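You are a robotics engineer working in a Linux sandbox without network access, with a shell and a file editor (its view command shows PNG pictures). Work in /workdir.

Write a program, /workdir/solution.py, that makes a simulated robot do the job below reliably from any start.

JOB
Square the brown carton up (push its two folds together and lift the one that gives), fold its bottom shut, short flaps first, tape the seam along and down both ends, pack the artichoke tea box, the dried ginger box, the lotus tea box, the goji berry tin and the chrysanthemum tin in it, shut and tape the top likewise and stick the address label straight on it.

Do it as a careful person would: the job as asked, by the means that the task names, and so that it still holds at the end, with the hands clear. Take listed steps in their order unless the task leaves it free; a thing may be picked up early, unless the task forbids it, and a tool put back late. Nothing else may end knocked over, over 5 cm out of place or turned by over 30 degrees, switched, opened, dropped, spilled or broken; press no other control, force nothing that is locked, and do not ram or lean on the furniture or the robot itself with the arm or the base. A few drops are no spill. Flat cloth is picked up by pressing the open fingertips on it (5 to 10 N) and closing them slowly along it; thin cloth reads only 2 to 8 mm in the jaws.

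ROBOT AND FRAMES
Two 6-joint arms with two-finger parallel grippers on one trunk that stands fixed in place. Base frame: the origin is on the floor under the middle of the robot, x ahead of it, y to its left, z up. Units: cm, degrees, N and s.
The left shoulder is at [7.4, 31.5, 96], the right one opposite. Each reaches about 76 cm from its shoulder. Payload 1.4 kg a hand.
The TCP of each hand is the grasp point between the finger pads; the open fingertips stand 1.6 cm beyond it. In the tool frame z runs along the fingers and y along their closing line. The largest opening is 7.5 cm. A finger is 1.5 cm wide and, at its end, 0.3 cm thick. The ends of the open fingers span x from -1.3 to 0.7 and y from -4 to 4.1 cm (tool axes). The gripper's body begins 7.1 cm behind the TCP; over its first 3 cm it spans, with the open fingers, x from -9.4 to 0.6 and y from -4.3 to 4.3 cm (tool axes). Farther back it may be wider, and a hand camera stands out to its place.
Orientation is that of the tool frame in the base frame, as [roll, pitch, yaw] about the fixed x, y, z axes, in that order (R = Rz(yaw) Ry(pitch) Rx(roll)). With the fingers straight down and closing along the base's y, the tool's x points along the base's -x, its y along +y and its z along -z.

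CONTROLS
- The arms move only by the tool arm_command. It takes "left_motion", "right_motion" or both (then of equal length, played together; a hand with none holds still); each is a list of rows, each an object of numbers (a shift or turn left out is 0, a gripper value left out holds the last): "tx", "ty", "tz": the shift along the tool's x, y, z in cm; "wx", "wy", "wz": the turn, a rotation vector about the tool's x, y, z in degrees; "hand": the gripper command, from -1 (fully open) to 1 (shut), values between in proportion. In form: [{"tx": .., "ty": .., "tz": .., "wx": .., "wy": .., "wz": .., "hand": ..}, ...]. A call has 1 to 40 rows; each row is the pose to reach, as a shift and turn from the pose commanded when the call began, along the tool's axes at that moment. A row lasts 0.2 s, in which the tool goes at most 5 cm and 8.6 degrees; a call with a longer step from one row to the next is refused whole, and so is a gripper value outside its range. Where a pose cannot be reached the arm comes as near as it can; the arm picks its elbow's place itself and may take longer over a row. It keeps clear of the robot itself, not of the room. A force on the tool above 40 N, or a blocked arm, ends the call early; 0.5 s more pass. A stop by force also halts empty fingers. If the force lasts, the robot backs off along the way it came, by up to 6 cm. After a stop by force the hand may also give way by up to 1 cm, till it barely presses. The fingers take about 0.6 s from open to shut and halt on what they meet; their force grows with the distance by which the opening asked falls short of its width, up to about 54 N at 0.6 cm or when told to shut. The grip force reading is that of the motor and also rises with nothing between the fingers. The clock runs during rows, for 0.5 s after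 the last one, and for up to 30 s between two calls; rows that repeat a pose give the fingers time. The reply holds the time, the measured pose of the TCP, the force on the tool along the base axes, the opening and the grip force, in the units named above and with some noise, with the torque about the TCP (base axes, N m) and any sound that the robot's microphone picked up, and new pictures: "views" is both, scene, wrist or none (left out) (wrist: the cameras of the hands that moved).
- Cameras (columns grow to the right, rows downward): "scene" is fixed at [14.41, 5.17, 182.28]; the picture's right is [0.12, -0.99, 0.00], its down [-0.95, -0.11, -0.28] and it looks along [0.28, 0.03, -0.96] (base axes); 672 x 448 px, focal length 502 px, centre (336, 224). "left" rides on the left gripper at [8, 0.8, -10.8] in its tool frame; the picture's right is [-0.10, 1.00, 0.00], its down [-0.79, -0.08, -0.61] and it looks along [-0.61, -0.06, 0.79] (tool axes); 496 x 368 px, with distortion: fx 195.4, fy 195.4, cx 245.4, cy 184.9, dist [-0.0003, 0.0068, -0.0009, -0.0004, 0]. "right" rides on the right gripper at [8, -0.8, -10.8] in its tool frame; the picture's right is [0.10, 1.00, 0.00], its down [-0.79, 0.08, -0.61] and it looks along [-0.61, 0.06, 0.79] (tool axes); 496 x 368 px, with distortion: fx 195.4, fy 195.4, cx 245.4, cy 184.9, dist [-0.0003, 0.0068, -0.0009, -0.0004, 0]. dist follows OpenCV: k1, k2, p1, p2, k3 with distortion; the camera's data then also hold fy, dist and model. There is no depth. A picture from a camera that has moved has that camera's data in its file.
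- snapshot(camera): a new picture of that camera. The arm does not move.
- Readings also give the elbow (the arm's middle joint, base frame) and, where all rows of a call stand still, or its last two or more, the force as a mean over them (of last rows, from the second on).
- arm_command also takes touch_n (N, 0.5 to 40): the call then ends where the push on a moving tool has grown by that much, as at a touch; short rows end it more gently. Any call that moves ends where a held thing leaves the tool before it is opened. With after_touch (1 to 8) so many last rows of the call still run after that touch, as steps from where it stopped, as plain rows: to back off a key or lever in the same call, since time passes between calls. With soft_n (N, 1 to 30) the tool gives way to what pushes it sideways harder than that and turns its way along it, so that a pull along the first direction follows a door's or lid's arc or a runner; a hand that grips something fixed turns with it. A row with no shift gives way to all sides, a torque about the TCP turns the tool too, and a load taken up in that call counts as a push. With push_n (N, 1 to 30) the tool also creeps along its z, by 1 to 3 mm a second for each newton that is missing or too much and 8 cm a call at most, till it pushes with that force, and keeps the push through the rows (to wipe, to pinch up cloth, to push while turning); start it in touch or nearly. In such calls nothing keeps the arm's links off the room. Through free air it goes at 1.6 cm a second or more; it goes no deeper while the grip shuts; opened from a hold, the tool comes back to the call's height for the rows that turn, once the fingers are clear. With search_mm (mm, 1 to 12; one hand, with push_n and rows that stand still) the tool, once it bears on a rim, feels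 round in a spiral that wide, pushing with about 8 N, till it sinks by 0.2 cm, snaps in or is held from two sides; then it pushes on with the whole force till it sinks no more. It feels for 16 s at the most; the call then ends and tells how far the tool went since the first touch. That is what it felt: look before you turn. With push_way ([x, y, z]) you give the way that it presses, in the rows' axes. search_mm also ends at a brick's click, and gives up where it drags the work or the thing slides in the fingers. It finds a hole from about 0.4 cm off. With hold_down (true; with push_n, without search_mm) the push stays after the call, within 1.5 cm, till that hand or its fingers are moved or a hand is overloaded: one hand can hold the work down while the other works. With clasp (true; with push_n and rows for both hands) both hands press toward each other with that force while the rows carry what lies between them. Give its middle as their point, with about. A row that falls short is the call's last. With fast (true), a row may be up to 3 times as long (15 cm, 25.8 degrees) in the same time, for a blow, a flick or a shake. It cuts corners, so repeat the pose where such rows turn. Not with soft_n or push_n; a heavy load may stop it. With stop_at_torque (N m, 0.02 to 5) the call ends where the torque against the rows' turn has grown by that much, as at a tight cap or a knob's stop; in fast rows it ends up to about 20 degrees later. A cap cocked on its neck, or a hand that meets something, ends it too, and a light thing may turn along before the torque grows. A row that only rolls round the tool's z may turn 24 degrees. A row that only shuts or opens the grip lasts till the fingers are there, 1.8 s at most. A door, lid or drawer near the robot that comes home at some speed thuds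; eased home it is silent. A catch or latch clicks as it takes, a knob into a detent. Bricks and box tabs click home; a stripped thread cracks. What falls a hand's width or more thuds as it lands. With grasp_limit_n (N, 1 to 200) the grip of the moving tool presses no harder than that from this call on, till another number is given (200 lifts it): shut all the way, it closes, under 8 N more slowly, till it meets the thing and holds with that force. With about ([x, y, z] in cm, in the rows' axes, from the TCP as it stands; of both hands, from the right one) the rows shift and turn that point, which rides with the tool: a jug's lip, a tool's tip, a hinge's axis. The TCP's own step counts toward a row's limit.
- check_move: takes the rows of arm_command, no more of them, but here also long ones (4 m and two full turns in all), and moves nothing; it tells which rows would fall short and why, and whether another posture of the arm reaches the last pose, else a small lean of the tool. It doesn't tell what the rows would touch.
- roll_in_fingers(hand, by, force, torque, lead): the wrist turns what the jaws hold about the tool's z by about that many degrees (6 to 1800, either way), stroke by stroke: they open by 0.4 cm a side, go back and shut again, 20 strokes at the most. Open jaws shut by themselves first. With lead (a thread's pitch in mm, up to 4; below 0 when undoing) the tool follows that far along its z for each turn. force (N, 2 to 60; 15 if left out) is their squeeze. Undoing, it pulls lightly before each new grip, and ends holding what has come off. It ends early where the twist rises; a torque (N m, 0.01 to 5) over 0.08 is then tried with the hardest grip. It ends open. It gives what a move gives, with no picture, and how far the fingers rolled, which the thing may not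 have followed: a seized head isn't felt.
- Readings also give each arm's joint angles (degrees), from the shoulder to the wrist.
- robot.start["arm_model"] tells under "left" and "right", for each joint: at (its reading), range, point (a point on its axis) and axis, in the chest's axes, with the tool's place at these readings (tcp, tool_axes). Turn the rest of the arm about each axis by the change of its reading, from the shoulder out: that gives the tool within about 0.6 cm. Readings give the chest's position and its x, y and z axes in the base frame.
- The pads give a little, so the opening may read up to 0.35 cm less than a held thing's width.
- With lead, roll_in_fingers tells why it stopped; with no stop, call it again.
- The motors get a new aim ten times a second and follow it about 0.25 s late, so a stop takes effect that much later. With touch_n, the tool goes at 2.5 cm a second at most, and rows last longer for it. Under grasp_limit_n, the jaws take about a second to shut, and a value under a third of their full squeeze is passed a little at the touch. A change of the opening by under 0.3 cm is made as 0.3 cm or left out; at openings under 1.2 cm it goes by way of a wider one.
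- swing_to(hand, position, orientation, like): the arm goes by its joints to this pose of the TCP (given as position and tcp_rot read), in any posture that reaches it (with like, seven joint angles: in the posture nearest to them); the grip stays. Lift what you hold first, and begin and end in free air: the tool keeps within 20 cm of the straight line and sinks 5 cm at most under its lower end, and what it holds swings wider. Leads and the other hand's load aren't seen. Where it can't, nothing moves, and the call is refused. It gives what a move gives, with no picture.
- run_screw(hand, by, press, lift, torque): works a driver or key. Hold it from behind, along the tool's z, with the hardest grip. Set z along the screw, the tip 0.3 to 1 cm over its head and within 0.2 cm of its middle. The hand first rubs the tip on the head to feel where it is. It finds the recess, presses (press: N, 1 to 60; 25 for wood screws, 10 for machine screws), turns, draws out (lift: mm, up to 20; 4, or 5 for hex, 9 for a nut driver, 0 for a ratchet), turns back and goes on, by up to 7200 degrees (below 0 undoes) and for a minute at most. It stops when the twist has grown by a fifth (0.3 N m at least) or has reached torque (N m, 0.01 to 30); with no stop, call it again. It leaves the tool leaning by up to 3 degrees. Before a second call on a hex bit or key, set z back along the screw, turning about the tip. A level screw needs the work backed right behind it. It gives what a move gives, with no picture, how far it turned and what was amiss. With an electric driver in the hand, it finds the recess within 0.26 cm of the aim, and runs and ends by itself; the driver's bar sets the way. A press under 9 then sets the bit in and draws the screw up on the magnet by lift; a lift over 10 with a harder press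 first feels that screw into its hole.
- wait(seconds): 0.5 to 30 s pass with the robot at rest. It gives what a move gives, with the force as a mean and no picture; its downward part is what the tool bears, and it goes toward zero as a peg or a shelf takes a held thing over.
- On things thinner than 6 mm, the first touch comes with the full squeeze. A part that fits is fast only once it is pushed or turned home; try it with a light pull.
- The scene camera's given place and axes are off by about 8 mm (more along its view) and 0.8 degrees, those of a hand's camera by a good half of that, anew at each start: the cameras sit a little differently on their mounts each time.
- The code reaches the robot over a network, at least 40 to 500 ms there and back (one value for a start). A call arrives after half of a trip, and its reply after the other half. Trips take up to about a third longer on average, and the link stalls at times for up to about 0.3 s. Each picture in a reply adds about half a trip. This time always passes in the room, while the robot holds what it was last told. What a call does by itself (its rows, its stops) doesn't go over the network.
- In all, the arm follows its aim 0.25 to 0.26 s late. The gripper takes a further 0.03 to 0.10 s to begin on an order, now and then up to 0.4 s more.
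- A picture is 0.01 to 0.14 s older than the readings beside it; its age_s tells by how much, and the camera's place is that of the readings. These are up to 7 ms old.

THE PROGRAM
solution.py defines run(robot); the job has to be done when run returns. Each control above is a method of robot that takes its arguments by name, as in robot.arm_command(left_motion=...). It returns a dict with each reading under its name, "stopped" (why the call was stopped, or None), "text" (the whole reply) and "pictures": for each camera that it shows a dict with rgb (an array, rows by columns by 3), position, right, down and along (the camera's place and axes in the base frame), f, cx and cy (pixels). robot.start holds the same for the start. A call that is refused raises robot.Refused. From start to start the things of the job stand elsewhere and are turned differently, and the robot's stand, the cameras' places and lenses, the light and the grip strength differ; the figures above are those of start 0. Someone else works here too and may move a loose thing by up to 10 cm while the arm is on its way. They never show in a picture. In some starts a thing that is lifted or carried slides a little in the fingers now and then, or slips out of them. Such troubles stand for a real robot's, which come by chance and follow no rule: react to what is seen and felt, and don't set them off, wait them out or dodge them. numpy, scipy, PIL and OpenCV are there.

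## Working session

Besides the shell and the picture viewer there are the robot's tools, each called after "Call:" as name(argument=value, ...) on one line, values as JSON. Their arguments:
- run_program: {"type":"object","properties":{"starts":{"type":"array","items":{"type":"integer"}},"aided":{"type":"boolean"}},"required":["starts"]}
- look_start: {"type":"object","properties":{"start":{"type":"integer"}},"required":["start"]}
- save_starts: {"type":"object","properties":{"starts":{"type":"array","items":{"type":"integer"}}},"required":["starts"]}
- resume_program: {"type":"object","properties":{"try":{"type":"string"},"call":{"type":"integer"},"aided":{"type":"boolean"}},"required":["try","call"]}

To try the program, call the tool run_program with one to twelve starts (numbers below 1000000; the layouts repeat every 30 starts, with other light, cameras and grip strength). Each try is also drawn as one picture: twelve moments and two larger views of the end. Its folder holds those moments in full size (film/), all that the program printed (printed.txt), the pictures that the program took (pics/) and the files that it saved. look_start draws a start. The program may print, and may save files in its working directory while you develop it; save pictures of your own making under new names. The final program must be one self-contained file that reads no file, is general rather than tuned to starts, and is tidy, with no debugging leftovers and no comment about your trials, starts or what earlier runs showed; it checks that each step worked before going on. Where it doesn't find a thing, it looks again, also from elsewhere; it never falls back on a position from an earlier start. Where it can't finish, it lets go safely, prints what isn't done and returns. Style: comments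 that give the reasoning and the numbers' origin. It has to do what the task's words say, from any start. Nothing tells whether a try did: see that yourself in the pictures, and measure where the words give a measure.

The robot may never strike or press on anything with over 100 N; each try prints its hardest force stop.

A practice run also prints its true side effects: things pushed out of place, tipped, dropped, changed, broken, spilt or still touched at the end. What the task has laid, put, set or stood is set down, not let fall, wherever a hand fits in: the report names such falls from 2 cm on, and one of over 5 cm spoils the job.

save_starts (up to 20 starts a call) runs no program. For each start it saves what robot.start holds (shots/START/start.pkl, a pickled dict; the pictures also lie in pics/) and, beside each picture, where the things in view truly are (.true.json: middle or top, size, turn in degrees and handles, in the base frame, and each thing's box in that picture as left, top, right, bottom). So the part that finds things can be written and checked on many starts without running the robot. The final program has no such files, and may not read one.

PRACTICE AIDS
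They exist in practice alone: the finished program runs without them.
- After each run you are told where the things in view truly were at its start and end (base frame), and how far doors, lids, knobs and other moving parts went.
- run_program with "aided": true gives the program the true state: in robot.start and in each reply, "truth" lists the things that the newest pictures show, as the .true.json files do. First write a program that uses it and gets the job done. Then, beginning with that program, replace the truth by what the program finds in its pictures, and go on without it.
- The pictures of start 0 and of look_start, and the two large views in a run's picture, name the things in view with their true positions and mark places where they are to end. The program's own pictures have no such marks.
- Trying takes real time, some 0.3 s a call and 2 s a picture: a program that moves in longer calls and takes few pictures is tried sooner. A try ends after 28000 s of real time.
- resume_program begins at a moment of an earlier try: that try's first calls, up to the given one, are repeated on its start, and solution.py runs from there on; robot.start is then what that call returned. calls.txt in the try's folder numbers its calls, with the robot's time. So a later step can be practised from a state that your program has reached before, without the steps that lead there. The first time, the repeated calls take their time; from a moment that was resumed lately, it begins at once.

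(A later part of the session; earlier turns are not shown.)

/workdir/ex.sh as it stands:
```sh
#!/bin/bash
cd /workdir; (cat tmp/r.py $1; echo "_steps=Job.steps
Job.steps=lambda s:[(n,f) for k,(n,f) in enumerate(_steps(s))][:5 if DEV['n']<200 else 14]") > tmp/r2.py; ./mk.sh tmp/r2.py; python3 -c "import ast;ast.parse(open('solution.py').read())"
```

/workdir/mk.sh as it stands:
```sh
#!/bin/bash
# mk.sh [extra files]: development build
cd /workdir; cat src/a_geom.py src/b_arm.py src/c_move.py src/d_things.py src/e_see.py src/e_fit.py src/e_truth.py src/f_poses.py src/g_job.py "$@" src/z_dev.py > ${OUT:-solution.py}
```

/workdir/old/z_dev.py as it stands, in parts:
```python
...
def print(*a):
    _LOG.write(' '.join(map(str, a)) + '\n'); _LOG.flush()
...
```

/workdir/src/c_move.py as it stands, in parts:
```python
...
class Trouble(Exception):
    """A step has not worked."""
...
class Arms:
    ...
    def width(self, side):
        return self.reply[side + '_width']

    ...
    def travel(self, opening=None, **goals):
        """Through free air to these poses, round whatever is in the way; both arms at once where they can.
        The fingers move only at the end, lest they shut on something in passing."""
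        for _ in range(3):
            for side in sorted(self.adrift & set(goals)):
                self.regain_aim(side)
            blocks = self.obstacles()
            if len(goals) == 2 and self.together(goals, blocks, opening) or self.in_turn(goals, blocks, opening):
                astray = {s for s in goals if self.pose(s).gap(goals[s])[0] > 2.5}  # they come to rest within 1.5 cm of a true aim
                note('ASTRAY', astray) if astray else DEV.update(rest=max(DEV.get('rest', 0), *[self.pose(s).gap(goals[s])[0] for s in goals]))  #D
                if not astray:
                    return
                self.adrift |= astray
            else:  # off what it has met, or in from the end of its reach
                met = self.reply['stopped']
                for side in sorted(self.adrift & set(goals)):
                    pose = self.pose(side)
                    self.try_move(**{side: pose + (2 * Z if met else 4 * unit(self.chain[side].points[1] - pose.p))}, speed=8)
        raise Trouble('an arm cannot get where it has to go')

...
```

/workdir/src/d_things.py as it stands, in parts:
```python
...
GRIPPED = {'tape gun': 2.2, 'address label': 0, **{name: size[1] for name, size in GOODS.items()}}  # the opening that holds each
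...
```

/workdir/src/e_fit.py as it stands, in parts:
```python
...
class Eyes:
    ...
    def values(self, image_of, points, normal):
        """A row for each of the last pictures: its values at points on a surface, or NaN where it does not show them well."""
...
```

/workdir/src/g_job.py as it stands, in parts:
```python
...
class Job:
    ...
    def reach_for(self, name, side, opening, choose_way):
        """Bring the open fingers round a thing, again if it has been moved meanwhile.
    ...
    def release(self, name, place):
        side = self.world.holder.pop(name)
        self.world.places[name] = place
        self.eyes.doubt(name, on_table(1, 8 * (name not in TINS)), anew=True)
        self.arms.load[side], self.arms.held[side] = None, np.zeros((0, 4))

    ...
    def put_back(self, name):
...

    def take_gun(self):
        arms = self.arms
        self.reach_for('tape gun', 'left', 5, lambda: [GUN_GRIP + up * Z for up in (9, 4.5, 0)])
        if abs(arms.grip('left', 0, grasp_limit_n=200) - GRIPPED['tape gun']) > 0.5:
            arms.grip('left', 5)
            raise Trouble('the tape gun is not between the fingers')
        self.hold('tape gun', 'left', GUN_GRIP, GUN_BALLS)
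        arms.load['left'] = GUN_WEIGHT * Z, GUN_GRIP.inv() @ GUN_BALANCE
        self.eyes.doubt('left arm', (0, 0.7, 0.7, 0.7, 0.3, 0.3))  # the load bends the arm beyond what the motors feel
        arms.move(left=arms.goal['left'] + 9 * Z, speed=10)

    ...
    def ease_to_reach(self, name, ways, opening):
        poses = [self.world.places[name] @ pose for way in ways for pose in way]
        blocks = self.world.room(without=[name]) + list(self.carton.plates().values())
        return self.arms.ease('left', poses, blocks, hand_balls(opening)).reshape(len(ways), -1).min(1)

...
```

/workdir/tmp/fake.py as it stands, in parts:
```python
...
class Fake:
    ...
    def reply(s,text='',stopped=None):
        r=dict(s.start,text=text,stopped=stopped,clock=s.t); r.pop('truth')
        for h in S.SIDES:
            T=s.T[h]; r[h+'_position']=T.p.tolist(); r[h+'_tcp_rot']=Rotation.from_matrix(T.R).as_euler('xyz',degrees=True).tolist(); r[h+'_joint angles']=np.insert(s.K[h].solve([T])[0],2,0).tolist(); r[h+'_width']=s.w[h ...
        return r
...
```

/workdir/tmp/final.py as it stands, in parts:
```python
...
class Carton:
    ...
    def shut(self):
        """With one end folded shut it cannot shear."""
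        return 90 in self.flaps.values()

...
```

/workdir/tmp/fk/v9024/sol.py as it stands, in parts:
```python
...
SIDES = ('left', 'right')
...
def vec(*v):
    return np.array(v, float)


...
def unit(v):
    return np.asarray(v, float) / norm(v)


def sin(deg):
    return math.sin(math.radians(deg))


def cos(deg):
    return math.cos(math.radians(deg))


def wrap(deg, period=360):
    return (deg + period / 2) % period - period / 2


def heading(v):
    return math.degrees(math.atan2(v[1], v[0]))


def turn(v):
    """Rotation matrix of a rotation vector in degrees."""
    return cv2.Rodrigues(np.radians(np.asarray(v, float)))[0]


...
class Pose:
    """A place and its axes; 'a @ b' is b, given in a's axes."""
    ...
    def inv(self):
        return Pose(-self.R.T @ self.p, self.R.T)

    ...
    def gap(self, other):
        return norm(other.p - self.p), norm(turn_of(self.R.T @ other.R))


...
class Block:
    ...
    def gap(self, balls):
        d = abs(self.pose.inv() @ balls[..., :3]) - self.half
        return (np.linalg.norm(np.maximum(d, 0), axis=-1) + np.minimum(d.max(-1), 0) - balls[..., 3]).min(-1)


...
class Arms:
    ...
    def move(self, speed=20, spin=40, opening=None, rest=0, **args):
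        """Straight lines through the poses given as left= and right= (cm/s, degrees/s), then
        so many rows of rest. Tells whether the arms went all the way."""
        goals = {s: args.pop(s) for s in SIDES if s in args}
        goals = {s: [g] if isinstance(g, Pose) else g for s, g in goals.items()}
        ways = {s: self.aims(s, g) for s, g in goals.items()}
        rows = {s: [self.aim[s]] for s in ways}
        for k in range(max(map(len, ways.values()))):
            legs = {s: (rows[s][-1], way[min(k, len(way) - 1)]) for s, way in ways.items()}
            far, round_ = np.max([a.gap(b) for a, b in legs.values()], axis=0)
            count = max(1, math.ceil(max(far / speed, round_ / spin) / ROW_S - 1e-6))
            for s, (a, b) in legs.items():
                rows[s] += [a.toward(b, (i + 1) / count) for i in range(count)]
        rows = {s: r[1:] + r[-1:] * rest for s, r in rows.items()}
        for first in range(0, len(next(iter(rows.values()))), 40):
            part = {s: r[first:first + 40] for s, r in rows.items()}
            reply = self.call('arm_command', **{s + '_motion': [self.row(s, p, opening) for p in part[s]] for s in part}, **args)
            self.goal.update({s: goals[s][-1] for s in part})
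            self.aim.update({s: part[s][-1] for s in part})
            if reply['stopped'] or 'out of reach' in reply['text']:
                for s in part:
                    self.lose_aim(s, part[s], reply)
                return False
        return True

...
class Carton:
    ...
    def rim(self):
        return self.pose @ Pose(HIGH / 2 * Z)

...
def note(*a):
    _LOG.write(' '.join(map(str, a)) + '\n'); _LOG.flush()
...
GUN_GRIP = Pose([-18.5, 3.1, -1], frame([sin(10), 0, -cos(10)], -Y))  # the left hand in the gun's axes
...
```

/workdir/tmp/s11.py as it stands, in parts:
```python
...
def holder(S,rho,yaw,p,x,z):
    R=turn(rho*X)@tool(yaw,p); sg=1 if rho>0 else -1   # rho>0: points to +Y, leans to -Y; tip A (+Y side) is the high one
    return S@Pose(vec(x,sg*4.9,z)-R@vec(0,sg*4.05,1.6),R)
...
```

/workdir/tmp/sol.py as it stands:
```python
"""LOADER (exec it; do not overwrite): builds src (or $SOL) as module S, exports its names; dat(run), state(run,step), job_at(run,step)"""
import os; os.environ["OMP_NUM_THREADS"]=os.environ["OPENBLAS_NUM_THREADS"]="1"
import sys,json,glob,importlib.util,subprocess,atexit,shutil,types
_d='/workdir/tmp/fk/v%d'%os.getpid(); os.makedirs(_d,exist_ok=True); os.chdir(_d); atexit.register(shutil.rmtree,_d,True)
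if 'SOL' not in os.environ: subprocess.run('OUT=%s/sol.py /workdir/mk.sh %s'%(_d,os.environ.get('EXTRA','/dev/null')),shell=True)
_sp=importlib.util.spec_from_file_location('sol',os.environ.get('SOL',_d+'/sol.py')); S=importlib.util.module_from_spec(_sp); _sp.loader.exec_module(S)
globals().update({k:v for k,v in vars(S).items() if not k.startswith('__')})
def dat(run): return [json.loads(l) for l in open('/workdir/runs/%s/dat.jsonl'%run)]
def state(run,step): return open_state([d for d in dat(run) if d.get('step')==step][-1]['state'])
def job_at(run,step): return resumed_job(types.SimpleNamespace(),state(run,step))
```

```bash
cd /workdir; sed -n 1,235p src/g_job.py
```

```text
# ---------------------------------------------------------------- the job

REST = dict(left=Pose([27, 36, 102], tool(-35, 25)), right=Pose([27, -36, 102], tool(35, 25)))
LOOKOUTS = [REST] + [dict(left=Pose([x, y, z], tool(-yaw, pitch)), right=Pose([x, -y, z], tool(yaw, pitch)))
                     for x, y, z, yaw, pitch in ((27, 47, 99, 35, 15), (38, 26, 103, 10, 28))]
SHUT = dict(left=0, right=0)
ATTEMPTS = 5


class Job:
    """Each step starts from what was last seen, so that it can be taken up again after a mishap."""

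    def __init__(self, robot):
        self.world = World()
        self.arms = Arms(robot, self.world.obstacles)
        self.eyes = Eyes(robot, self.arms, self.world)
        self.homes = {}  # where each thing was picked up
        self.packed, self.label_grip, self.site = [], None, None
        self.maybe = []  # the other states that the carton may be in if a step goes wrong
        self.flaps_held = self.taped = False

    @property
    def carton(self):
        return self.world.carton

    def steps(self):
        return [('finding the things', self.survey),
                ('squaring the carton', self.square),
                ('standing it bottom up', self.stand_bottom_up),
                ('folding the bottom shut', self.fold_shut),
                ('taping the bottom', self.tape),
                ('laying it on its side', self.lay_down),
                ('standing it upright', self.stand_upright),
                *[('packing', self.pack_next)] * len(GOODS),
                ('folding the top shut', self.fold_shut),
                ('taping the top', self.tape),
                ('sticking the label on', self.stick_label),
                ('smoothing the label', self.smooth_label)]

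    def attempt(self, step):
        for tries in range(ATTEMPTS):
            try:
                if tries:
                    self.let_go(keep=['address label'])  # it would cling to the fingers
                    self.take_stock()
                step()
                self.maybe = []
                return
            except Trouble as trouble:
                note('TROUBLE', trouble); film(self, always=True)  #D
                if tries == ATTEMPTS - 1:
                    raise

    # ------------------------------------------------------------ looking

    def survey(self):
        for poses in LOOKOUTS:
            self.arms.travel(SHUT, **poses)
            before = self.eyes.save()
            missing = self.eyes.survey()
            note('missing', missing)  #D
            if not missing:
                for name in ('carton', *LOOSE): show_look(self, name)  #D
                return
            self.eyes.restore(before)
        raise Trouble('cannot find the ' + ', '.join(missing))

    def take_stock(self):
        if self.carton:
            for poses in LOOKOUTS:
                self.arms.travel(SHUT, **poses)
                found = self.eyes.look_at_carton(others=self.maybe, scan=() if self.carton.lying or self.taped else OUT, within=18)
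                show_look(self, 'carton')  #D
                if found:
                    return
            raise Trouble('cannot find the carton')

    def see(self, **doubts):
        found = self.eyes.look_at_carton(**doubts)
        show_look(self, 'carton')  #D
        if not found:
            raise Trouble('the carton is not as expected')

    def approach(self, opening=None, scan=(), **goals):
        """Go to poses near the carton and look at it from there."""
        place = self.carton.place
        self.arms.travel(opening, **goals)
        self.see(scan=scan)
        far, round_ = place.gap(self.carton.place)
        if far > 3 or round_ > 12:
            raise Trouble('the carton has moved')

    def reach_for(self, name, side, opening, choose_way):
        """Bring the open fingers round a thing, again if it has been moved meanwhile.
        The way there, in the thing's axes, starts where the hand looks at it and ends in the grip. Gives the grip."""
        arms = self.arms
        for _ in range(5):
            *lead, grip = choose_way()
            arms.travel({side: opening}, **{side: self.world.places[name] @ lead[0]})
            if self.shift_of(name, side, grip) < 2:
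                place = self.world.places[name]
                arms.try_move(**{side: [place @ pose for pose in (*lead[1:], grip)]}, speed=7, rest=1)
                show(self, 'round', name)  #D
                # Between the fingers it may hardly show; then the grip will tell.
                if arms.tip(side)[2] < (place @ grip @ TIP)[2] + 1.5 and not self.shift_of(name, side, grip) > 1.5:
                    return grip
                arms.try_move(**{side: [place @ pose for pose in lead[::-1]]}, speed=10)
            self.seek(name)
        raise Trouble('the %s does not stay in place' % name)

    def shift_of(self, name, side, grip):
        """How far a thing is from where it was last seen, with 6 degrees as 1 cm; NaN if it does not show."""
        before = self.world.places[name]
        found = self.eyes.look_at(name, 'scene', side)
        show_look(self, name)  #D
        far, round_ = (before @ grip).gap(self.world.places[name] @ grip)
        return max(far, round_ / 6) if found else math.nan

    def seek(self, name):
        """A good may also have fallen into the carton."""
        for poses in LOOKOUTS + [dict(left=self.carton.rim @ packing(slot, OVER_FLAPS)) for slot in SLOTS['box'][:2] if name in GOODS]:
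            self.arms.travel(**poses)
            found = self.eyes.look_at(name, *CAMERAS, within=100)
            show_look(self, name)  #D
            if found and self.in_carton(name):
                raise Trouble('the %s has fallen into the carton' % name)
            if found:
                return
        raise Trouble('cannot find the ' + name)

    def viewpoint(self, side, point, normal):
        """A comfortable pose from which a hand's camera looks squarely at a point, past its fingers."""
        arms, mount = self.arms, self.eyes.mount[side]
        poses, merits = [], []
        for _ in range(500):
            way = unit(normal + 0.5 * Z + arms.dice.normal(0, 0.4, 3))
            eye = point + arms.dice.uniform(17, 28) * way
            R = tool(heading(point - eye) + arms.dice.uniform(-45, 45), arms.dice.uniform(0, 55), arms.dice.uniform(-15, 15))
            pose = Pose(eye - R @ mount.p, R)
            across, down, ahead = (pose @ mount).inv() @ point
            if abs(across) < 0.9 * ahead and -0.65 * ahead < down < 0.5 * abs(across) - 0.2 * ahead:
                poses.append(pose)
                merits.append(2.5 * way @ normal - pose.gap(arms.goal[side])[0] / 150)
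        eases = arms.ease(side, poses, self.world.obstacles(), hand_balls(arms.width(side)))
        return poses[int(np.argmax(np.minimum(eases, 2.5) + merits))]

    # ------------------------------------------------------------ holding and letting go

    def hold(self, name, side, grip, balls):
        place, home = self.world.places[name], self.homes.get(name)
        if not home or home.gap(place)[0] > 3:
            self.homes[name] = place
        self.world.places[name], self.world.holder[name] = grip.inv(), side
        self.eyes.doubt(name, SLIDE, anew=True)
        self.arms.held[side] = np.c_[grip.inv() @ balls[:, :3], balls[:, 3]]

    def release(self, name, place):
        side = self.world.holder.pop(name)
        self.world.places[name] = place
        self.eyes.doubt(name, on_table(1, 8 * (name not in TINS)), anew=True)
        self.arms.load[side], self.arms.held[side] = None, np.zeros((0, 4))

    def check_held(self, name):
        if self.arms.width(self.world.holder[name]) < GRIPPED[name] - 1:
            self.release(name, self.homes[name])
            raise Trouble('the %s has slipped out' % name)

    def put_back(self, name):
        arms, side = self.arms, self.world.holder[name]
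        home = self.homes[name] @ self.world.places[name].inv()
        arms.travel(**{side: home + 8 * Z})
        arms.try_move(**{side: [home + 2.5 * Z, home]}, speed=7)
        self.release(name, self.homes[name])
        arms.try_move(**{side: home}, speed=4)
        arms.grip(side, min(GRIPPED[name] + 2.6, 7.5), grasp_limit_n=200)
        arms.try_move(**{side: home + 9 * Z}, speed=12)
        self.eyes.look_at(name, 'scene', side)
        show_look(self, name)  #D

    def draw_back(self, side):
        """Out of touch: along the fingers and up, as far as there is room for that."""
        arms, pose = self.arms, self.arms.pose(side)
        if min(block.gap(arms.balls(side, pose)[0, 4:]) for block in self.world.obstacles()) < 2:
            backs = (0,) if side in self.world.holder.values() else (3.5, 0)
            ways = [[pose @ Pose(-back * Z) + rise * Z for rise in (0.5, up)] for up in (6, 3) for back in backs]
            eases = arms.ease(side, [way[-1] for way in ways], self.world.room(), arms.hand(side))
            arms.try_move(**{side: ways[int(np.argmax(np.minimum(eases, 0.5)))]}, speed=8)

    def let_go(self, keep=()):
        """Draw both hands back from whatever they touch, and put back what they hold."""
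        arms, holder = self.arms, self.world.holder
        self.flaps_held = False
        if self.carton and not self.taped:  # folded flaps spring back by two fifths, and the long ones hold the short ones down
            pinned = self.flap('near') > 36
            for wall in OUT:
                rest = SPRUNG if wall in ('near', 'far') else 90 if pinned else 66
                self.carton.set_flaps(min(self.flap(wall), rest), wall)
        for side in SIDES:
            if side not in holder.values() and 0.1 < arms.width(side) < 1:
                arms.try_move(**{side: arms.pose(side)}, opening={side: 2}, rest=2)
            self.draw_back(side)
        for name in sorted(set(holder) - set(keep)):
            self.check_held(name)
            self.put_back(name)
        arms.travel(SHUT, **REST)

    def give_up(self):
        for _ in range(3):
            with contextlib.suppress(Trouble):
                return self.let_go()

    # ------------------------------------------------------------ where to work

    def ease(self, hands, shapes=(), hold=(), without=()):
        """How comfortable each of some plans is, in cm: the least gap between the room and the hands'
        poses, the carton's shapes or (on the table) the points in hold. hands: (side, balls, poses of each plan)."""
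        blocks = self.world.room(without)
        eases = [self.arms.ease(side, [p for plan in plans for p in plan], blocks, balls).reshape(len(plans), -1).min(1)
                 for side, balls, plans in hands]
        if len(shapes):
            eases += [block.gap(np.array(shapes)) for block in blocks]
        if len(hold):
            eases.append(self.world.from_edge(np.array(hold)).min(1))
        return np.min(eases, axis=0)

    def best_place(self, ease, guess, spread=(3, 3, 5), pull=0.03):
        """A random search, ever finer, for a place that is comfortable (3 cm is plenty) and near the guess."""
        guess = best = vec(*guess.p[:2], yaw_of(guess))
        for scale, count in ((2, 100), (1, 40), (0.6, 30), (0.35, 30), (0.2, 20)):
            tries = np.vstack([best, best + self.arms.dice.normal(0, scale, (count, 3)) * spread])
            eases = np.minimum(ease([spot(*t) for t in tries]), 3)
            pick = np.argmax(eases - pull * np.linalg.norm((tries - guess) * [1, 1, 0.4], axis=1))
            best = tries[pick]
```

```bash
cd /workdir; for r in runs/0[23]*_* runs/04*_* runs/05*_*; do [ -f $r/log.txt ] && awk -v r=${r#runs/} '/^== /{st=$2" "$3} /see .* q/{if($0!~/carton/) w=$3} /left the tool/{sub(/ *>> /,""); print r, st, w, $1,$4,$5; n=6} n>0&&/TROUBLE|GAVE/{print "      ",$0; n--} /^== /{n=0}' $r/log.txt; done | cut -c1-120 | head -90; ls -d runs/0[23]*_* | wc -l
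```

```text
025_start29 3 folding  85 row 8
025_start29 4 taping  105 row 6
       TROUBLE carton tilt 0
027_start2 3 folding  77 row 9
       TROUBLE the far flap is not between the fingers
029_start2 4 taping tape 170 row 6
       TROUBLE an arm cannot get where it has to go
       GAVE UP an arm cannot get where it has to go clock 366
031_start1 7 packing: artich 305 row 5
       TROUBLE the artichoke tea box has slipped out
031_start26 7 packing: artich 295 row 4
       TROUBLE the artichoke tea box has slipped out
       TROUBLE an arm cannot get where it has to go
       TROUBLE an arm cannot get where it has to go
       GAVE UP an arm cannot get where it has to go clock 583
034_start2 7 packing: dried 211 row 4
       TROUBLE the dried ginger box has slipped out
034_start3 11 packing: artich 299 row 1
       TROUBLE the artichoke tea box has slipped out
035_start78 4 taping tape 147 row 6
       TROUBLE an arm was held up
       TROUBLE the tape gun has slipped out
       TROUBLE the roller has left its way
035_start78 7 packing: lotus 267 row 4
       TROUBLE the lotus tea box has slipped out
038_start78 0 a: lotus 15 row 4
038_start78 0 a: dried 34 row 1
039_start100 10 packing: goji 319 row 3
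       TROUBLE the goji berry tin has slipped out
039_start108 9 packing: dried 257 row 4
039_start91 7 packing: lotus 224 row 4
       TROUBLE the lotus tea box has slipped out
039_start91 9 packing: dried 286 row 7
       TROUBLE the dried ginger box has slipped out
049_start98 13 taping tape 414 row 6
       TROUBLE an arm was held up
       GAVE UP an arm was held up clock 650
051_start104 4 taping tape 139 row 7
       TROUBLE an arm cannot get where it has to go
       TROUBLE the tape gun has slipped out
       TROUBLE the tape gun does not stay in place
       GAVE UP the tape gun does not stay in place clock 413
108
```

```bash
cd /workdir; sed -n 790,915p src/g_job.py; sed -n 122,170p src/d_things.py
```

```text
        pick = int(np.argmax(np.minimum(eases, 1.5) - 0.04 * abs(ways[:, 1]) - 0.015 * abs(wrap(ways[:, 0], 180)) * (size is BOX)))
        note('grasp', name, ways[pick], 'ease %.1f' % eases[pick])  #D
        if chain.solve([place @ pose for pose in leads[pick]])[:, 2].min() > chain.low[2] + 3:  # the elbow still has some bend
            return leads[pick]
        self.draw_nearer(name)
        return self.way_to(name, pitch)

    def ease_to_reach(self, name, ways, opening):
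        poses = [self.world.places[name] @ pose for way in ways for pose in way]
        blocks = self.world.room(without=[name]) + list(self.carton.plates().values())
        return self.arms.ease('left', poses, blocks, hand_balls(opening)).reshape(len(ways), -1).min(1)

    def way_to_hook(self, name):
        place = self.world.places[name]
        away = Pose(R=place.R.T @ turn(heading(place.p - self.arms.chain['left'].points[0]) * Z))
        ways = [[away @ hooking(pitch, spin, *step) for step in ((5, 8), (0, 3.5), (0, 0), (DRAWN, 0))] for pitch in (45, 50, 55, 60) for spin in (90, -90)]
        eases = self.ease_to_reach(name, ways, 0)
        note('hook', name, eases.round(1))  #D
        return ways[int(np.argmax(np.minimum(eases, 1)))][:3]

    def draw_nearer(self, name):
        hook = self.reach_for(name, 'left', 0, lambda: self.way_to_hook(name))
        place = self.world.places[name]
        pull = DRAWN * unit((self.arms.chain['left'].points[0] - place.p) * (1, 1, 0))
        self.arms.try_move(left=[place @ hook + shift for shift in (pull, 0.9 * pull, 0.9 * pull + 5 * Z)], speed=6)
        show(self, 'drawn', name)  #D
        self.world.places[name] = place + 0.9 * pull
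        self.seek(name)
        if (self.world.places[name].p - place.p) @ pull < DRAWN ** 2 / 3:
            raise Trouble('the %s is out of reach' % name)

    def in_carton(self, name):
        x, y, z = self.carton.rim.inv() @ self.world.places[name].p
        return name in GOODS and abs(x) < WIDE / 2 and abs(y) < LONG / 2 and z < 0

    def put_in(self, name, slot):
        arms = self.arms
        arms.travel(right=REST['right'])
        grip = self.reach_for(name, 'left', 7.2, lambda: self.way_to(name, slot[2]))
        width = arms.grip('left', 0, grasp_limit_n=12)
        if not 3.6 < width < 6.2:
            arms.grip('left', 7.2, grasp_limit_n=200)
            raise Trouble('the %s is not between the fingers' % name)
        show(self, 'grip', name)  #D
        self.hold(name, 'left', grip, beads(*np.outer((-1, 1), X) * (GOODS[name][0] - GRIPPED[name]) / 2, 2.9, 2))
        arms.try_move(left=arms.goal['left'] + 7 * Z, speed=10)
        self.check_held(name)
        self.approach(left=self.carton.rim @ packing(slot, OVER_FLAPS))
        self.check_held(name)
        rim = self.carton.rim
        arms.try_move(left=[rim @ packing(slot, up) for up in (OVER_FLAPS - 1, 11, 5)], speed=10)
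        film(self); show(self, 'in', name)  #D
        arms.try_move(left=rim @ packing(slot, -0.4), speed=5, rest=1)
        show(self, 'set', name)  #D
        set_down = arms.width('left') > GRIPPED[name] - 1
        self.release(name, rim @ Pose([slot[0], slot[1], FLOOR + BOX[2] / 2], turn(90 * Z)))
        arms.grip('left', max(arms.width('left'), GRIPPED[name]) + 0.8, grasp_limit_n=200)
        arms.try_move(left=[rim @ packing(slot, up) for up in (5, 11, OVER_FLAPS)], speed=12)
        seen_inside = self.eyes.look_at(name, 'scene', 'left', within=5) and self.in_carton(name)
        show_look(self, name); show(self, 'out', name)  #D
        if not set_down and not seen_inside:  # it is dark in there, so the fingers' word is enough
            self.seek(name)
            raise Trouble('the %s has slipped out' % name)

    # ------------------------------------------------------------ the label

    def way_to_label(self):
        blocks = self.world.room(without=['address label', 'label feeder']) + list(self.carton.plates().values())
        poses = [self.world.places['address label'] @ (grip + shift) for grip in LABEL_GRIPS for shift in (0 * X, -4 * X, 8 * Z - 4 * X)]
        eases = self.arms.ease('right', poses, blocks, hand_balls(3)).reshape(-1, 3).min(1)
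        note('grasp label', int(np.argmax(np.minimum(eases, 1.5))), 'ease %.1f' % eases.max())  #D
        return [LABEL_GRIPS[int(np.argmax(np.minimum(eases, 1.5)))] - back * X for back in (4.5, 2, 0)]

    def take_label(self):
        arms, name = self.arms, 'address label'
        arms.travel(left=REST['left'])
        grip = self.label_grip = self.reach_for(name, 'right', 3.5, self.way_to_label)
        label = self.world.places[name]
        arms.grip('right', 0)
        show(self, 'label', name)  #D
        arms.try_move(right=[label @ (grip + shift) for shift in ((-0.5, 0, 1.5), (-2, 0, 5), (-4, 0, 9))], speed=5)
        self.hold(name, 'right', tilted(grip, 102), np.vstack([beads((-4, y, 0), (4.5, y, 0), 2, 3) for y in (-2, 2)]))  # it droops by 12 degrees
        self.eyes.doubt(name, (0.5, 0.5, 0.5, 8, 0, 3))
        show(self, 'peeled', name)  #D
        self.eyes.take('scene', 'right')
        bare = self.eyes.shows('dark', label @ np.array([(x, y, 0) for x in (1, 3, 5) for y in (-2.5, 0, 2.5)]), Z)
        note('feeder', bare.round(1))  #D
        if (bare > 0.5).sum() < 3 <= (bare < 0.5).sum():
            self.release(name, label)
            raise Trouble('the label is still on the feeder')

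    def stick_label(self):
        """The label clings to the lower finger, so the left hand holds it down while that one draws out."""
        arms, name = self.arms, 'address label'
        if name not in self.world.holder:
            self.take_label()
        grip = self.label_grip
        self.approach(dict(left=0), left=self.carton.rim @ smoothing(9, 0, 7), right=self.carton.rim @ labelling(grip, 10))
        rim = self.carton.rim
        show(self, 'over', name)  #D
        arms.try_move(right=[rim @ labelling(grip, up) for up in (4, 2, 1, 0)], speed=5)
        film(self, 'scene', 'left'); show(self, 'down', name)  #D
        arms.try_move(left=[rim @ smoothing(3, 0, 3), rim @ smoothing(3, 0), rim @ smoothing(3, 0, 0, 6)], speed=6, rest=2)
        show(self, 'held', name)  #D
        arms.try_move(right=rim @ labelling(grip, 0.5), opening=dict(right=1.2), rest=2)
        arms.try_move(right=[rim @ Pose(shift) @ labelling(grip, 0.5) for shift in ((0, -3, 0.2), (0, -6, 1.5), (0, -8, 6))], speed=4)
        self.release(name, rim @ LABEL_PLACE)
        arms.try_move(left=[rim @ smoothing(3, 0), rim @ smoothing(3, 0, 4)], speed=8)
        film(self, 'scene', 'left', 'right'); show(self, 'free', name)  #D

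    def smooth_label(self):
        """By dabs: a rubbing fingertip would drag the carton along."""
        arms, name = self.arms, 'address label'
        rim = self.carton.rim
        arms.travel(SHUT, left=rim @ smoothing(3, 0, 5), right=REST['right'])
        arms.move(left=[rim @ smoothing(*dab, up, force) for dab in DABS for up, force in ((1.2, 0), (0, 6), (0, 6), (1.2, 0))], speed=8)
        show(self, 'smoothed', name)  #D
        arms.move(left=rim @ smoothing(0, 0, 8))
        self.approach(**REST)
        self.world.places[name] = self.carton.rim @ LABEL_PLACE
        found = self.eyes.look_at(name, *CAMERAS, within=5)
        show_look(self, name)  #D
        off, crooked = (self.carton.rim @ LABEL_PLACE).gap(self.world.places[name])
        note('label off %.1f crooked %.1f' % (off, crooked), found)  #D
        if not found or off > 3 or crooked > 8:
            raise Trouble('the label does not lie straight on the carton')
BOX, TIN = vec(7.8, 4.6, 4.0), vec(5.3, 5.3, 4.0)
GOODS = {'artichoke tea box': BOX, 'dried ginger box': BOX, 'lotus tea box': BOX, 'goji berry tin': TIN, 'chrysanthemum tin': TIN}
GRIPPED = {'tape gun': 2.2, 'address label': 0, **{name: size[1] for name, size in GOODS.items()}}  # the opening that holds each
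BOARD_TOP = TABLE + 0.8  # the goods stand on a cutting board

# The label's axes: from its middle, x along it into the feeder.
LABEL = vec(11.4, 7.6, 0.04)
LABEL_TOP = TABLE + 7.5
FEEDER, FEEDER_PLACE = vec(10.7, 11.9, 7.3), Pose([2.95, 0, -3.85])

# The table's axes start at its near left corner, and the instruction board's under the middle of its foot.
TABLE_OUTLINE = [(0, 0), (0, -84.4), (32.3, -105.2), (59.8, -105.2), (59.8, 0)]
BOARD, BOARD_LEAN = vec(0.3, 42.2, 30.4), Pose(R=turn(29 * Y)) @ Pose(15.2 * Z)

# What to keep clear of, as (pose, size) in each thing's axes. With the table go the ornament on it and the water cooler beside it.
BLOCKS = {'table': [(Pose([50, -15, 3]), (18, 20, 8)), (Pose([49, -12, 6]), (11, 12, 12)), (Pose([50, 20, 6]), (45, 34, 90))],
          'instruction board': [(BOARD_LEAN, BOARD + 1)],
          'tape gun': [(Pose(middle), size) for middle, size in GUN_BLOCKS],
          'label feeder': [(Pose(-0.4 * X), FEEDER + [1, 0, 0.4])],
          'address label': [(Pose(), LABEL + 0.4 * Z)],
          **{name: [(Pose(), size)] for name, size in GOODS.items()}}
ROBOT = [Block(Pose([4.5, 0, 87]), (24, 84, 5)), Block(Pose([0, 0, 120]), (8, 8, 70))]  # its base plate and camera mast


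class World:
    """Where everything was last seen or put."""

    def __init__(self):
        self.carton = None
        self.places = {}  # of the other things, by name
        self.holder = {}  # the hand that holds a thing; its place is then in that tool's frame

    def room(self, without=()):
        """What stands on and around the table, but for the carton."""
        return ROBOT + [Block(place @ pose, size) for name, place in self.places.items()
                        if name not in without and name not in self.holder for pose, size in BLOCKS[name]]

    def table(self):
        return Block(self.places['table'] @ Pose([30, -52, -2]), (60, 104, 4))

    def obstacles(self):
        if not self.carton:  # nothing is known yet, but nothing on the table is higher than this
            return ROBOT + [Block(Pose([60, 0, TABLE]), (80, 130, 16))]
        return self.room() + [self.table()] + list(self.carton.plates().values())

    def from_edge(self, points):
        """How far points lie inside the table's near edge and its cut right corner."""
        x, y, _ = np.moveaxis(self.places['table'].inv() @ points[..., :3], -1, 0)
        return np.minimum(x, (y + 84) * cos(32) + x * sin(32))
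```

```bash
cd /workdir; python3 - <<'P'
def sub(f,a,b):
    s=open(f).read(); assert s.count(a)==1,(f,a,s.count(a)); open(f,'w').write(s.replace(a,b))
g='src/g_job.py'
sub('src/c_move.py',"""                met = self.reply['stopped']
""","""                met = self.reply['stopped']
                if met and 'left the tool' in met:
                    raise Trouble('a thing has slipped out of the fingers')
""")
sub(g,"""        self.homes = {}  # where each thing was picked up
""","""        self.homes, self.fallen = {}, set()  # where each thing was picked up, and those that have slipped out
""")
sub(g,"""        if not home or home.gap(place)[0] > 3:
""","""        if not home or home.gap(place)[0] > 3 and name not in self.fallen:  # where someone else has put it, it belongs
""")
sub(g,"""    def check_held(self, name):
        if self.arms.width(self.world.holder[name]) < GRIPPED[name] - 1:
            self.release(name, self.homes[name])
            raise Trouble('the %s has slipped out' % name)
""","""    def still_holds(self, name):
        if self.arms.width(self.world.holder[name]) < GRIPPED[name] - 1:
            self.release(name, self.homes[name])
            self.fallen.add(name)
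        return name in self.world.holder

    def check_held(self, name):
        if not self.still_holds(name):
            raise Trouble('the %s has slipped out' % name)
""")
sub(g,"""        for side in SIDES:
            if side not in holder.values() and 0.1""","""        held = [name for name in sorted(set(holder) - set(keep)) if self.still_holds(name)]
        for side in SIDES:
            if side not in holder.values() and 0.1""")
sub(g,"""        for name in sorted(set(holder) - set(keep)):
            self.check_held(name)
            self.put_back(name)
""","""        for name in held:
            self.put_back(name)
""")
sub(g,"""    def take_gun(self):
        arms = self.arms
        self.reach_for('tape gun', 'left', 5, lambda: [GUN_GRIP + up * Z for up in (9, 4.5, 0)])
""","""    def way_to_gun(self):
        \"\"\"If it lies close to something, the hand comes a little askew, which the gun follows as the fingers shut.\"\"\"
        skews = np.array(list(itertools.product((0, -1, 1), repeat=3)))
        ways = [[Pose(GUN_GRIP.p + (0, 0.7 * aside, up), turn(14 * yaw * Z) @ turn(10 * lean * X) @ GUN_GRIP.R) for up in (9, 4.5, 0)]
                for aside, yaw, lean in skews]
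        eases = self.ease_to_reach('tape gun', ways, 5)
        note('grasp gun', skews[np.argmax(np.minimum(eases, 0.8) - 0.05 * abs(skews) @ (1, 1, 3))], 'ease %.1f, %.1f' % (eases[0], eases.max()))  #D
        return ways[int(np.argmax(np.minimum(eases, 0.8) - 0.05 * abs(skews) @ (1, 1, 3)))]

    def take_gun(self):
        arms = self.arms
        self.reach_for('tape gun', 'left', 5, self.way_to_gun)
""")
P
cat > tmp/k2.py <<'P'
exec(open('/workdir/tmp/sol.py').read())
import builtins
S.note=print
for run in ('039_start104','039_start91','039_start92','039_start97','039_start98','039_start100','039_start102','039_start105','039_start108','039_start109','039_start110'):
    for st in (4,13):
        try: job=job_at(run,st)
        except Exception as e: continue
        print(run,st,end=' '); job.way_to_gun()
job=job_at('039_start104',4)
for p in ((33,20.4,-116.6),(33,20.4,-122),(38,20,-100),(41,20,-90),(34,20,-60),(28,20,-90)):
    job.world.places['tape gun']=Pose([p[0],p[1],76.9],turn(p[2]*Z)); print(p,end=' '); job.way_to_gun()
P
python3 tmp/k2.py
```

```text
039_start104 4 grasp gun [0 0 0] ease 4.4, 5.9
039_start104 13 grasp gun [0 0 0] ease 4.3, 5.9
039_start91 4 grasp gun [0 0 0] ease 4.8, 5.7
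039_start91 13 grasp gun [0 0 0] ease 4.7, 5.7
039_start92 4 grasp gun [0 0 0] ease 5.2, 5.2
039_start92 13 grasp gun [0 0 0] ease 5.1, 5.4
039_start97 4 grasp gun [0 0 0] ease 3.8, 4.5
039_start97 13 grasp gun [0 0 0] ease 4.1, 4.8
039_start98 4 grasp gun [0 0 0] ease 4.4, 6.0
039_start98 13 grasp gun [0 0 0] ease 4.5, 6.1
039_start100 4 grasp gun [0 0 0] ease 4.4, 5.9
039_start100 13 grasp gun [0 0 0] ease 4.3, 5.9
039_start102 4 grasp gun [0 0 0] ease 4.7, 6.1
039_start102 13 grasp gun [0 0 0] ease 4.8, 6.0
039_start105 4 grasp gun [0 0 0] ease 5.2, 5.2
039_start105 13 grasp gun [0 0 0] ease 5.1, 5.4
039_start108 4 grasp gun [0 0 0] ease 4.2, 5.7
039_start108 13 grasp gun [0 0 0] ease 4.1, 5.8
039_start109 4 grasp gun [0 0 0] ease 4.6, 6.2
039_start109 13 grasp gun [0 0 0] ease 4.6, 6.2
039_start110 4 grasp gun [0 0 0] ease 5.2, 5.2
039_start110 13 grasp gun [0 0 0] ease 5.1, 5.4
(33, 20.4, -116.6) grasp gun [-1  1  1] ease -1.2, 1.1
(33, 20.4, -122) grasp gun [-1  1  1] ease -1.8, -0.7
(38, 20, -100) grasp gun [-1  0  0] ease 0.5, 1.6
(41, 20, -90) grasp gun [0 0 0] ease 0.8, 1.9
(34, 20, -60) grasp gun [0 0 0] ease 1.7, 4.5
(28, 20, -90) grasp gun [0 0 0] ease 4.9, 5.6
```

```bash
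cd /workdir; ./ex.sh tmp/e5.py
```

```text
(no output)
```

Call:
resume_program(try="039_start104", call=128, aided=true)

```text
start 104: the program ran to its end; ended at 649 s after 159 calls; force stops 0; side effects: hp box back bottom is still touched; hp gun is still touched; picture: runs/052_start104/film.png
truly, at the start (base frame, cm): brown carton middle [41.4, 4.5, 74.2], turned -88.0 degrees; artichoke tea box middle [65.0, 36.5, 76.8], turned -90.0 degrees; brown carton inside top [36.9, 4.4, 81.8], turned -88.0 degrees; dried ginger box middle [57.6, 36.5, 76.8], turned -90.0 degrees; lotus tea box middle [50.2, 36.5, 76.8], turned -90.0 degrees; goji berry tin middle [62.8, 25.7, 76.8], turned -90.0 degrees; chrysanthemum tin middle [52.8, 25.7, 76.8], turned -90.0 degrees; address label middle [55.2, -31.3, 81.5], turned -78.0 degrees; red tape gun middle [39.3, 34.0, 76.9], turned -90.0 degrees; brown carton back bottom flap middle [33.1, -10.8, 75.1], turned to 0.0 degrees (shut 90.0, open 0.0); brown carton front bottom flap middle [32.5, 4.2, 74.2], turned to 0.0 degrees (shut 90.0, open 0.0); brown carton left bottom flap middle [32.8, 7.7, 74.8], turned to 0.0 degrees (shut 90.0, open 0.0); brown carton back wall middle [42.0, -10.4, 75.1], turned to 178.0 degrees (shut 90.0, open 0.0); brown carton left wall middle [41.3, 8.0, 74.8], turned to 2.0 degrees (shut 90.0, open 0.0); herb order board middle [57.8, 31.5, 74.4], turned -90.0 degrees; brown carton back top flap middle [50.8, -10.1, 75.1], turned to 0.0 degrees (shut 90.0, open 0.0)
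truly, at the end (base frame, cm): brown carton middle [38.5, 3.8, 86.6], turned -121.0 degrees; brown carton inside top [45.1, -0.2, 91.1], turned -121.0 degrees; dried ginger box middle [57.6, 36.5, 76.8], turned -90.0 degrees; lotus tea box middle [50.2, 36.5, 76.8], turned -90.0 degrees; goji berry tin middle [62.8, 25.7, 76.8], turned -90.0 degrees; chrysanthemum tin middle [52.8, 25.7, 76.8], turned -90.0 degrees; address label middle [55.2, -31.3, 81.5], turned -78.0 degrees; brown carton right bottom flap middle [41.3, -6.7, 91.3], turned to 90.0 degrees (shut 90.0, open 0.0); brown carton back bottom flap middle [48.2, -2.5, 91.7], turned to 90.3 degrees (shut 90.0, open 0.0); brown carton right wall middle [39.2, -10.0, 86.6], turned to 88.5 degrees (shut 90.0, open 0.0); red tape gun middle [42.7, 9.7, 110.0], turned -164.0 degrees; brown carton front bottom flap middle [41.8, 1.8, 91.7], turned to 90.2 degrees (shut 90.0, open 0.0); brown carton back wall middle [51.5, -4.5, 86.6], turned to 91.5 degrees (shut 90.0, open 0.0); brown carton left bottom flap middle [48.7, 6.0, 91.3], turned to 90.0 degrees (shut 90.0, open 0.0); brown carton right top flap middle [39.2, -9.9, 78.2], turned to 0.0 degrees (shut 90.0, open 0.0); brown carton front top flap middle [38.5, 3.7, 77.8], turned to 0.2 degrees (shut 90.0, open 0.0)
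truly, parts that move: brown carton back bottom flap turns from 90 (shut) to 0 (open) degrees: 0 at the start, 0 to 90.3 on the way, 90.3 at the end; brown carton front bottom flap turns from 90 (shut) to 0 (open) degrees: 0 at the start, 0 to 90.3 on the way, 90.2 at the end; brown carton left bottom flap turns from 90 (shut) to 0 (open) degrees: 0 at the start, 0 to 90 on the way, 90 at the end; brown carton back wall turns from 90 (shut) to 0 (open) degrees: 178 at the start, 91.5 to 178 on the way, 91.5 at the end; brown carton left wall turns from 90 (shut) to 0 (open) degrees: 2 at the start, 2 to 88.2 on the way, 88.2 at the end; brown carton back top flap turns from 90 (shut) to 0 (open) degrees: 0 at the start, 0 to 0 on the way, 0 at the end; brown carton right bottom flap turns from 90 (shut) to 0 (open) degrees: 90 at the start, 90 to 90 on the way, 90 at the end; brown carton right wall turns from 90 (shut) to 0 (open) degrees: 88 at the start, 88 to 88.5 on the way, 88.5 at the end
```

```bash
cd /workdir; grep -E "^--|slid|TROUB|Error|reach|left the" runs/052*/log.txt | cut -c1-220
```

```text
142  see tape g q0.77/133  slid(0.1 -0.1 0.3 -0.1 -0.1 0.2)
152  see tape g q0.80/155  slid(0.1 -0.0 0.3 -0.2 -0.3 0.2)
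-- 160 {} | rr  | - | r (-0.9 12.7 -1.9) 91 y-2 | r | - (0.4 12.7 -5.8) 89 y-3 | s | - [41.0, 5.0] -129.0 None
-- 167 {'two': 1} | rr  | - | sr (0.3 12.7 -1.8) 91 y4 | - | r (0.8 12.7 -5.4) 88 y4 | s | - [40.9, 5.0] -129.0 None
171  see tape g q0.80/154  slid(1.1 -0.0 0.5 -0.6 -6.7 0.6)
   >> 173  left hand out of reach, approached as far as the arm can: row 10 (row 10: the arm is stretched; short by 0.7 cm and 2.0 degrees)
   >> 176  left hand out of reach, approached as far as the arm can: row 3 (row 3: the arm is stretched; short by 0.6 cm and 0.0 degrees)
   >> 177  left hand out of reach, approached as far as the arm can: row 1 (row 1: the arm is stretched; short by 0.8 cm and 1.0 degrees)
   >> 178  left hand out of reach, approached as far as the arm can: row 9 (row 9: the arm can't take that pose from this posture; short by 2.2 cm and 4.0 degrees) heard: snap
-- 178 {'two': 1, 'yaw': -4} | rr  | - | r (1.0 12.5 -1.6) 94 y-8 | r | - STOP (1.0 12.5 -5.6) 91 y-8 | - | s [39.0, 4.3] -123.0 None
-- 185 {'two': 1, 'yaw': 5} | - ( | r | - (-1.7 12.8 -1.3) 91 y1 | - | - (-1.3 12.7 -5.4) 88 y1 | s | - [38.9, 4.2] -122.0 None
190  see tape g q0.81/157  slid(1.1 -0.0 0.5 -0.7 -6.9 0.7)
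-- 197 {'two': 1, 'push': 9} | rr  | - | r (-0.4 12.6 -2.0) 91 y-2 | r | - (0.2 12.7 -5.7) 89 y-2 | s | - [38.9, 4.1] -122.0 None
-- 204 {} | rr  | - | r (-0.6 12.6 -1.9) 91 y-3 | - | r (0.1 12.6 -5.8) 89 y-2 | s | - [38.9, 4.1] -122.0 None
208  see tape g q0.84/158  slid(1.1 -0.0 0.4 -0.7 -7.2 0.6)
-- 215 {'two': 1} | rr  | - | r (-0.4 12.6 -2.1) 91 y-3 | r | - (-0.5 12.6 -5.7) 90 y-3 | s | - [38.9, 4.1] -122.0 None
-- 222 {'two': 1, 'yaw': -4} | rr  | - | r (0.6 12.6 -2.1) 91 y-7 | r | - (1.2 12.6 -6.0) 89 y-7 | s | - [38.9, 4.1] -122.0 None
226  see tape g q0.83/157  slid(1.0 -0.0 0.4 -0.8 -7.1 0.8)
-- 233 {'two': 1, 'yaw': 5} | rr  | - | r (-1.6 12.8 -2.1) 92 y3 | - | r (-1.9 12.9 -5.4) 90 y2 | s | - [38.8, 4.0] -122.0 None
-- 240 {'two': 1, 'push': 9} | rr  | - | r (-0.5 12.7 -1.9) 92 y-2 | - | r (-0.5 12.7 -5.5) 90 y-3 | s | - [38.8, 4.0] -122.0 None
244  see tape g q0.83/157  slid(1.0 -0.0 0.3 -0.9 -7.3 0.9)
-- 251 {} | rr  | - | r (-0.6 12.6 -1.6) 92 y-3 | r | - (-0.0 12.6 -5.8) 89 y-3 | s | - [38.8, 4.0] -122.0 None
-- 258 {'two': 1} | rr  | - | r (-0.5 12.7 -2.3) 91 y-3 | r | - (-0.1 12.7 -5.6) 90 y-3 | s | - [38.8, 3.9] -122.0 None
262  see tape g q0.82/158  slid(1.0 -0.0 0.3 -0.9 -7.4 0.9)
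-- 269 {'two': 1, 'yaw': -4} | rr  | - | sr (0.5 12.7 -2.2) 91 y-6 | r | - (1.1 12.7 -5.9) 89 y-6 | s | - [38.8, 3.9] -122.0 None
-- 276 {'two': 1, 'yaw': 5} | rr  | - | r (-1.8 12.8 -1.9) 92 y3 | - | r (-1.2 12.8 -5.6) 89 y3 | s | - [38.8, 3.9] -122.0 None
280  see tape g q0.83/160  slid(1.0 -0.0 0.3 -0.9 -7.4 0.8)
-- 287 {'two': 1, 'push': 9} | rr  | - | r (0.4 12.7 -2.1) 91 y1 | - | r (0.9 12.6 -5.5) 89 y0 | s | - [38.5, 3.8] -121.0 None
    raise RuntimeError('done')
RuntimeError: done
```

```bash
cd /workdir; for r in runs/039_* runs/03[56]_*; do echo -n "${r#runs/}: "; grep -E "^== (4|13) |ran |heard|tail left" $r/log.txt | awk '/^== /{printf " || "; last=""} /heard/{sub(/.*heard: /,""); gsub(/rip/,"r"); gsub(/snap/,"s"); gsub(/, /,""); last=last "" $0 "."} /ran right/{n=split(last,a,"."); printf "<%s ", a[n-1]; last=""} /ran top/{printf "%s ", last; last=""} /ran left/{printf "%s> ", last; last=""} END{print ""}'; done | cut -c1-260
```

```text
039_start100:  || <rrr rrrr. rr.s.>  || <r rrrr. rrsrs.> 
039_start102:  || <rrr rrrr. rr.s.>  || <rrr rrrr. rrrsrs.> 
039_start104:  || <rrr rrrr. s.> <rrr rrrr. s.> <rrr rrrr. r.s.>  || <rrr rrrr. r.s.> <rrr rrrr. rrrsrs.> 
039_start105:  || <rrr rrrr. r.s.>  || <r rrrr. rrsrs.> 
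039_start108:  || <rrr rrrr. rr.s.>  || <rrr rrrr. rrsrs.> 
039_start109:  || <rrr rrrr. r.s.>  || <r rrrr. rsrs.> 
039_start110:  || <rrr rrrr. rr.s.>  || <rrr rrrr. rrsrs.> 
039_start91:  || <rrr rrrr. rr.s.>  || <rrr rrrr. rrrsrs.> 
039_start92:  || <r rrrr. r.s.> <rrr <r rrrr. r.s.> <rrr rrrr. rr.s.>  || <rrr rrrr. rrsr.s.> 
039_start93: 
039_start97:  || <r rrrr. r.s.>  || <rr rrrr. rrrsr.s.> 
039_start98:  || <rrr rrrr. rr.s.>  || <rrr rrrr. s.> <rrr rrrr. srsrs.> <rrr rrrr. srsrs.> <rrr rrrr. rsrs.> 
035_start60:  || <rrr rrrr. rr.s.>  || <rrr rrrr. rrrsrs.> 
035_start62: 
035_start64:  || <rrr rrrr. rs.>  || <r rrrr. rrsrs.> 
035_start65:  || <rrr rrrr. r.s.>  || <rrr rrrr. rrsr.s.> 
035_start66:  || <rrr rrrr. rr.s.>  || <rrr rrrr. rrrsr.s.> 
035_start69:  || <rrr rrrr. r.s.>  || <rrr rrrr. rrrsrs.> 
035_start71:  || <rrr rrrr. rr.s.>  || <rrr rrrr. rrrsrs.> 
035_start73:  || <rrr rrrr. rr.s.>  || <rrr rrrrr. rrsrs.> 
035_start76:  || <rrr rrrr. rr.s.>  || <rrr rrrr. rrrsrs.> 
035_start78:  || <rrr rrrr. rr.s.> 
035_start81:  || <r rrrr. rrs.>  || <rrr rrrr. rrsrs.> 
035_start85:  || <rrr rrrr. rr.s.>  || <r rrrr. rrsrs.> 
036_start62: 
036_start64: 
036_start73: 
036_start78: 
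```

```bash
cd /workdir; cat > tmp/k3.py <<'P'
exec(open('/workdir/tmp/sol.py').read())
def gun(t):
    d=unit(vec(*t['centre'])-t['handles'][0]); own=unit(vec(9.4,1.8,0))
    h=unit(np.cross(d,Z)); v=np.cross(h,d); best=[]
    for a in np.arange(0,360,.1):
        z=h*cos(a)+v*sin(a); best.append((abs(math.degrees(math.acos(z[2]))-t['tilt'])+(z[0]>0)*99,a))
    a=min(best)[1]; z=h*cos(a)+v*sin(a)
    R=np.column_stack([d,np.cross(z,d),z])@np.column_stack([own,np.cross(Z,own),Z]).T
    return Pose(vec(*t['centre'])+R@vec(14.1,-4.9,0),R)
for run in sys.argv[1:]:
    T={}; out=[]; print(run)
    for d in dat(run):
        if 'r' not in d: continue
        T.update({t['name'].replace('brown carton ',''):t for t in d['r'].get('truth',[])})
        if d['control']!='arm_command' or 'red tape gun' not in T: continue
        k='top' if T['brown carton']['centre'][2]<82 else 'bottom'
        try: f,b=(vec(*T[n+' %s flap'%k]['centre']) for n in ('front','back'))
        except KeyError: continue
        yaw=T['brown carton']['yaw']+90; rim=Pose((f+b)/2-0.0*Z,turn(yaw*Z))
        g=rim.inv()@gun(T['red tape gun']); x,y,z=g.p
        s=''.join(w.strip()[0] for e in d['extra'] if 'heard' in e for w in e.split('heard:')[1].split(',')) or '-'
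        if y>7 and abs(z-1.4)<.45 and y<11.5: top=(x,y); out=[]
        elif 12<y<13.2 and z<0: out.append('%s(%.1f %.1f %.1f y%.1f)'%(s,x,y,z,wrap(heading(g.R[:,0])+90)))
        elif out: print(d['n'],'top(%.1f %.1f)'%top,out[0],''.join(o.split('(')[0] for o in out[1:-1]),out[-1]); out=[]
P
python3 tmp/k3.py 043_start104 044_start92 045_start98 046_start104 047_start104 052_start104 050_start98
```

```text
043_start104
162 top(-0.2 8.8) -(-1.5 12.7 -1.7 y-2.0)  sr(-1.0 12.7 -5.8 y-2.6)
044_start92Traceback (most recent call last):
  File "/workdir/tmp/k3.py", line 20, in <module>
    g=rim.inv()@gun(T['red tape gun']); x,y,z=g.p
                ~~~^^^^^^^^^^^^^^^^^^^
  File "/workdir/tmp/k3.py", line 6, in gun
    z=h*cos(a)+v*sin(a); best.append((abs(math.degrees(math.acos(z[2]))-t['tilt'])+(z[0]>0)*99,a))
                                                       ~~~~~~~~~^^^^^^
ValueError: math domain error
```

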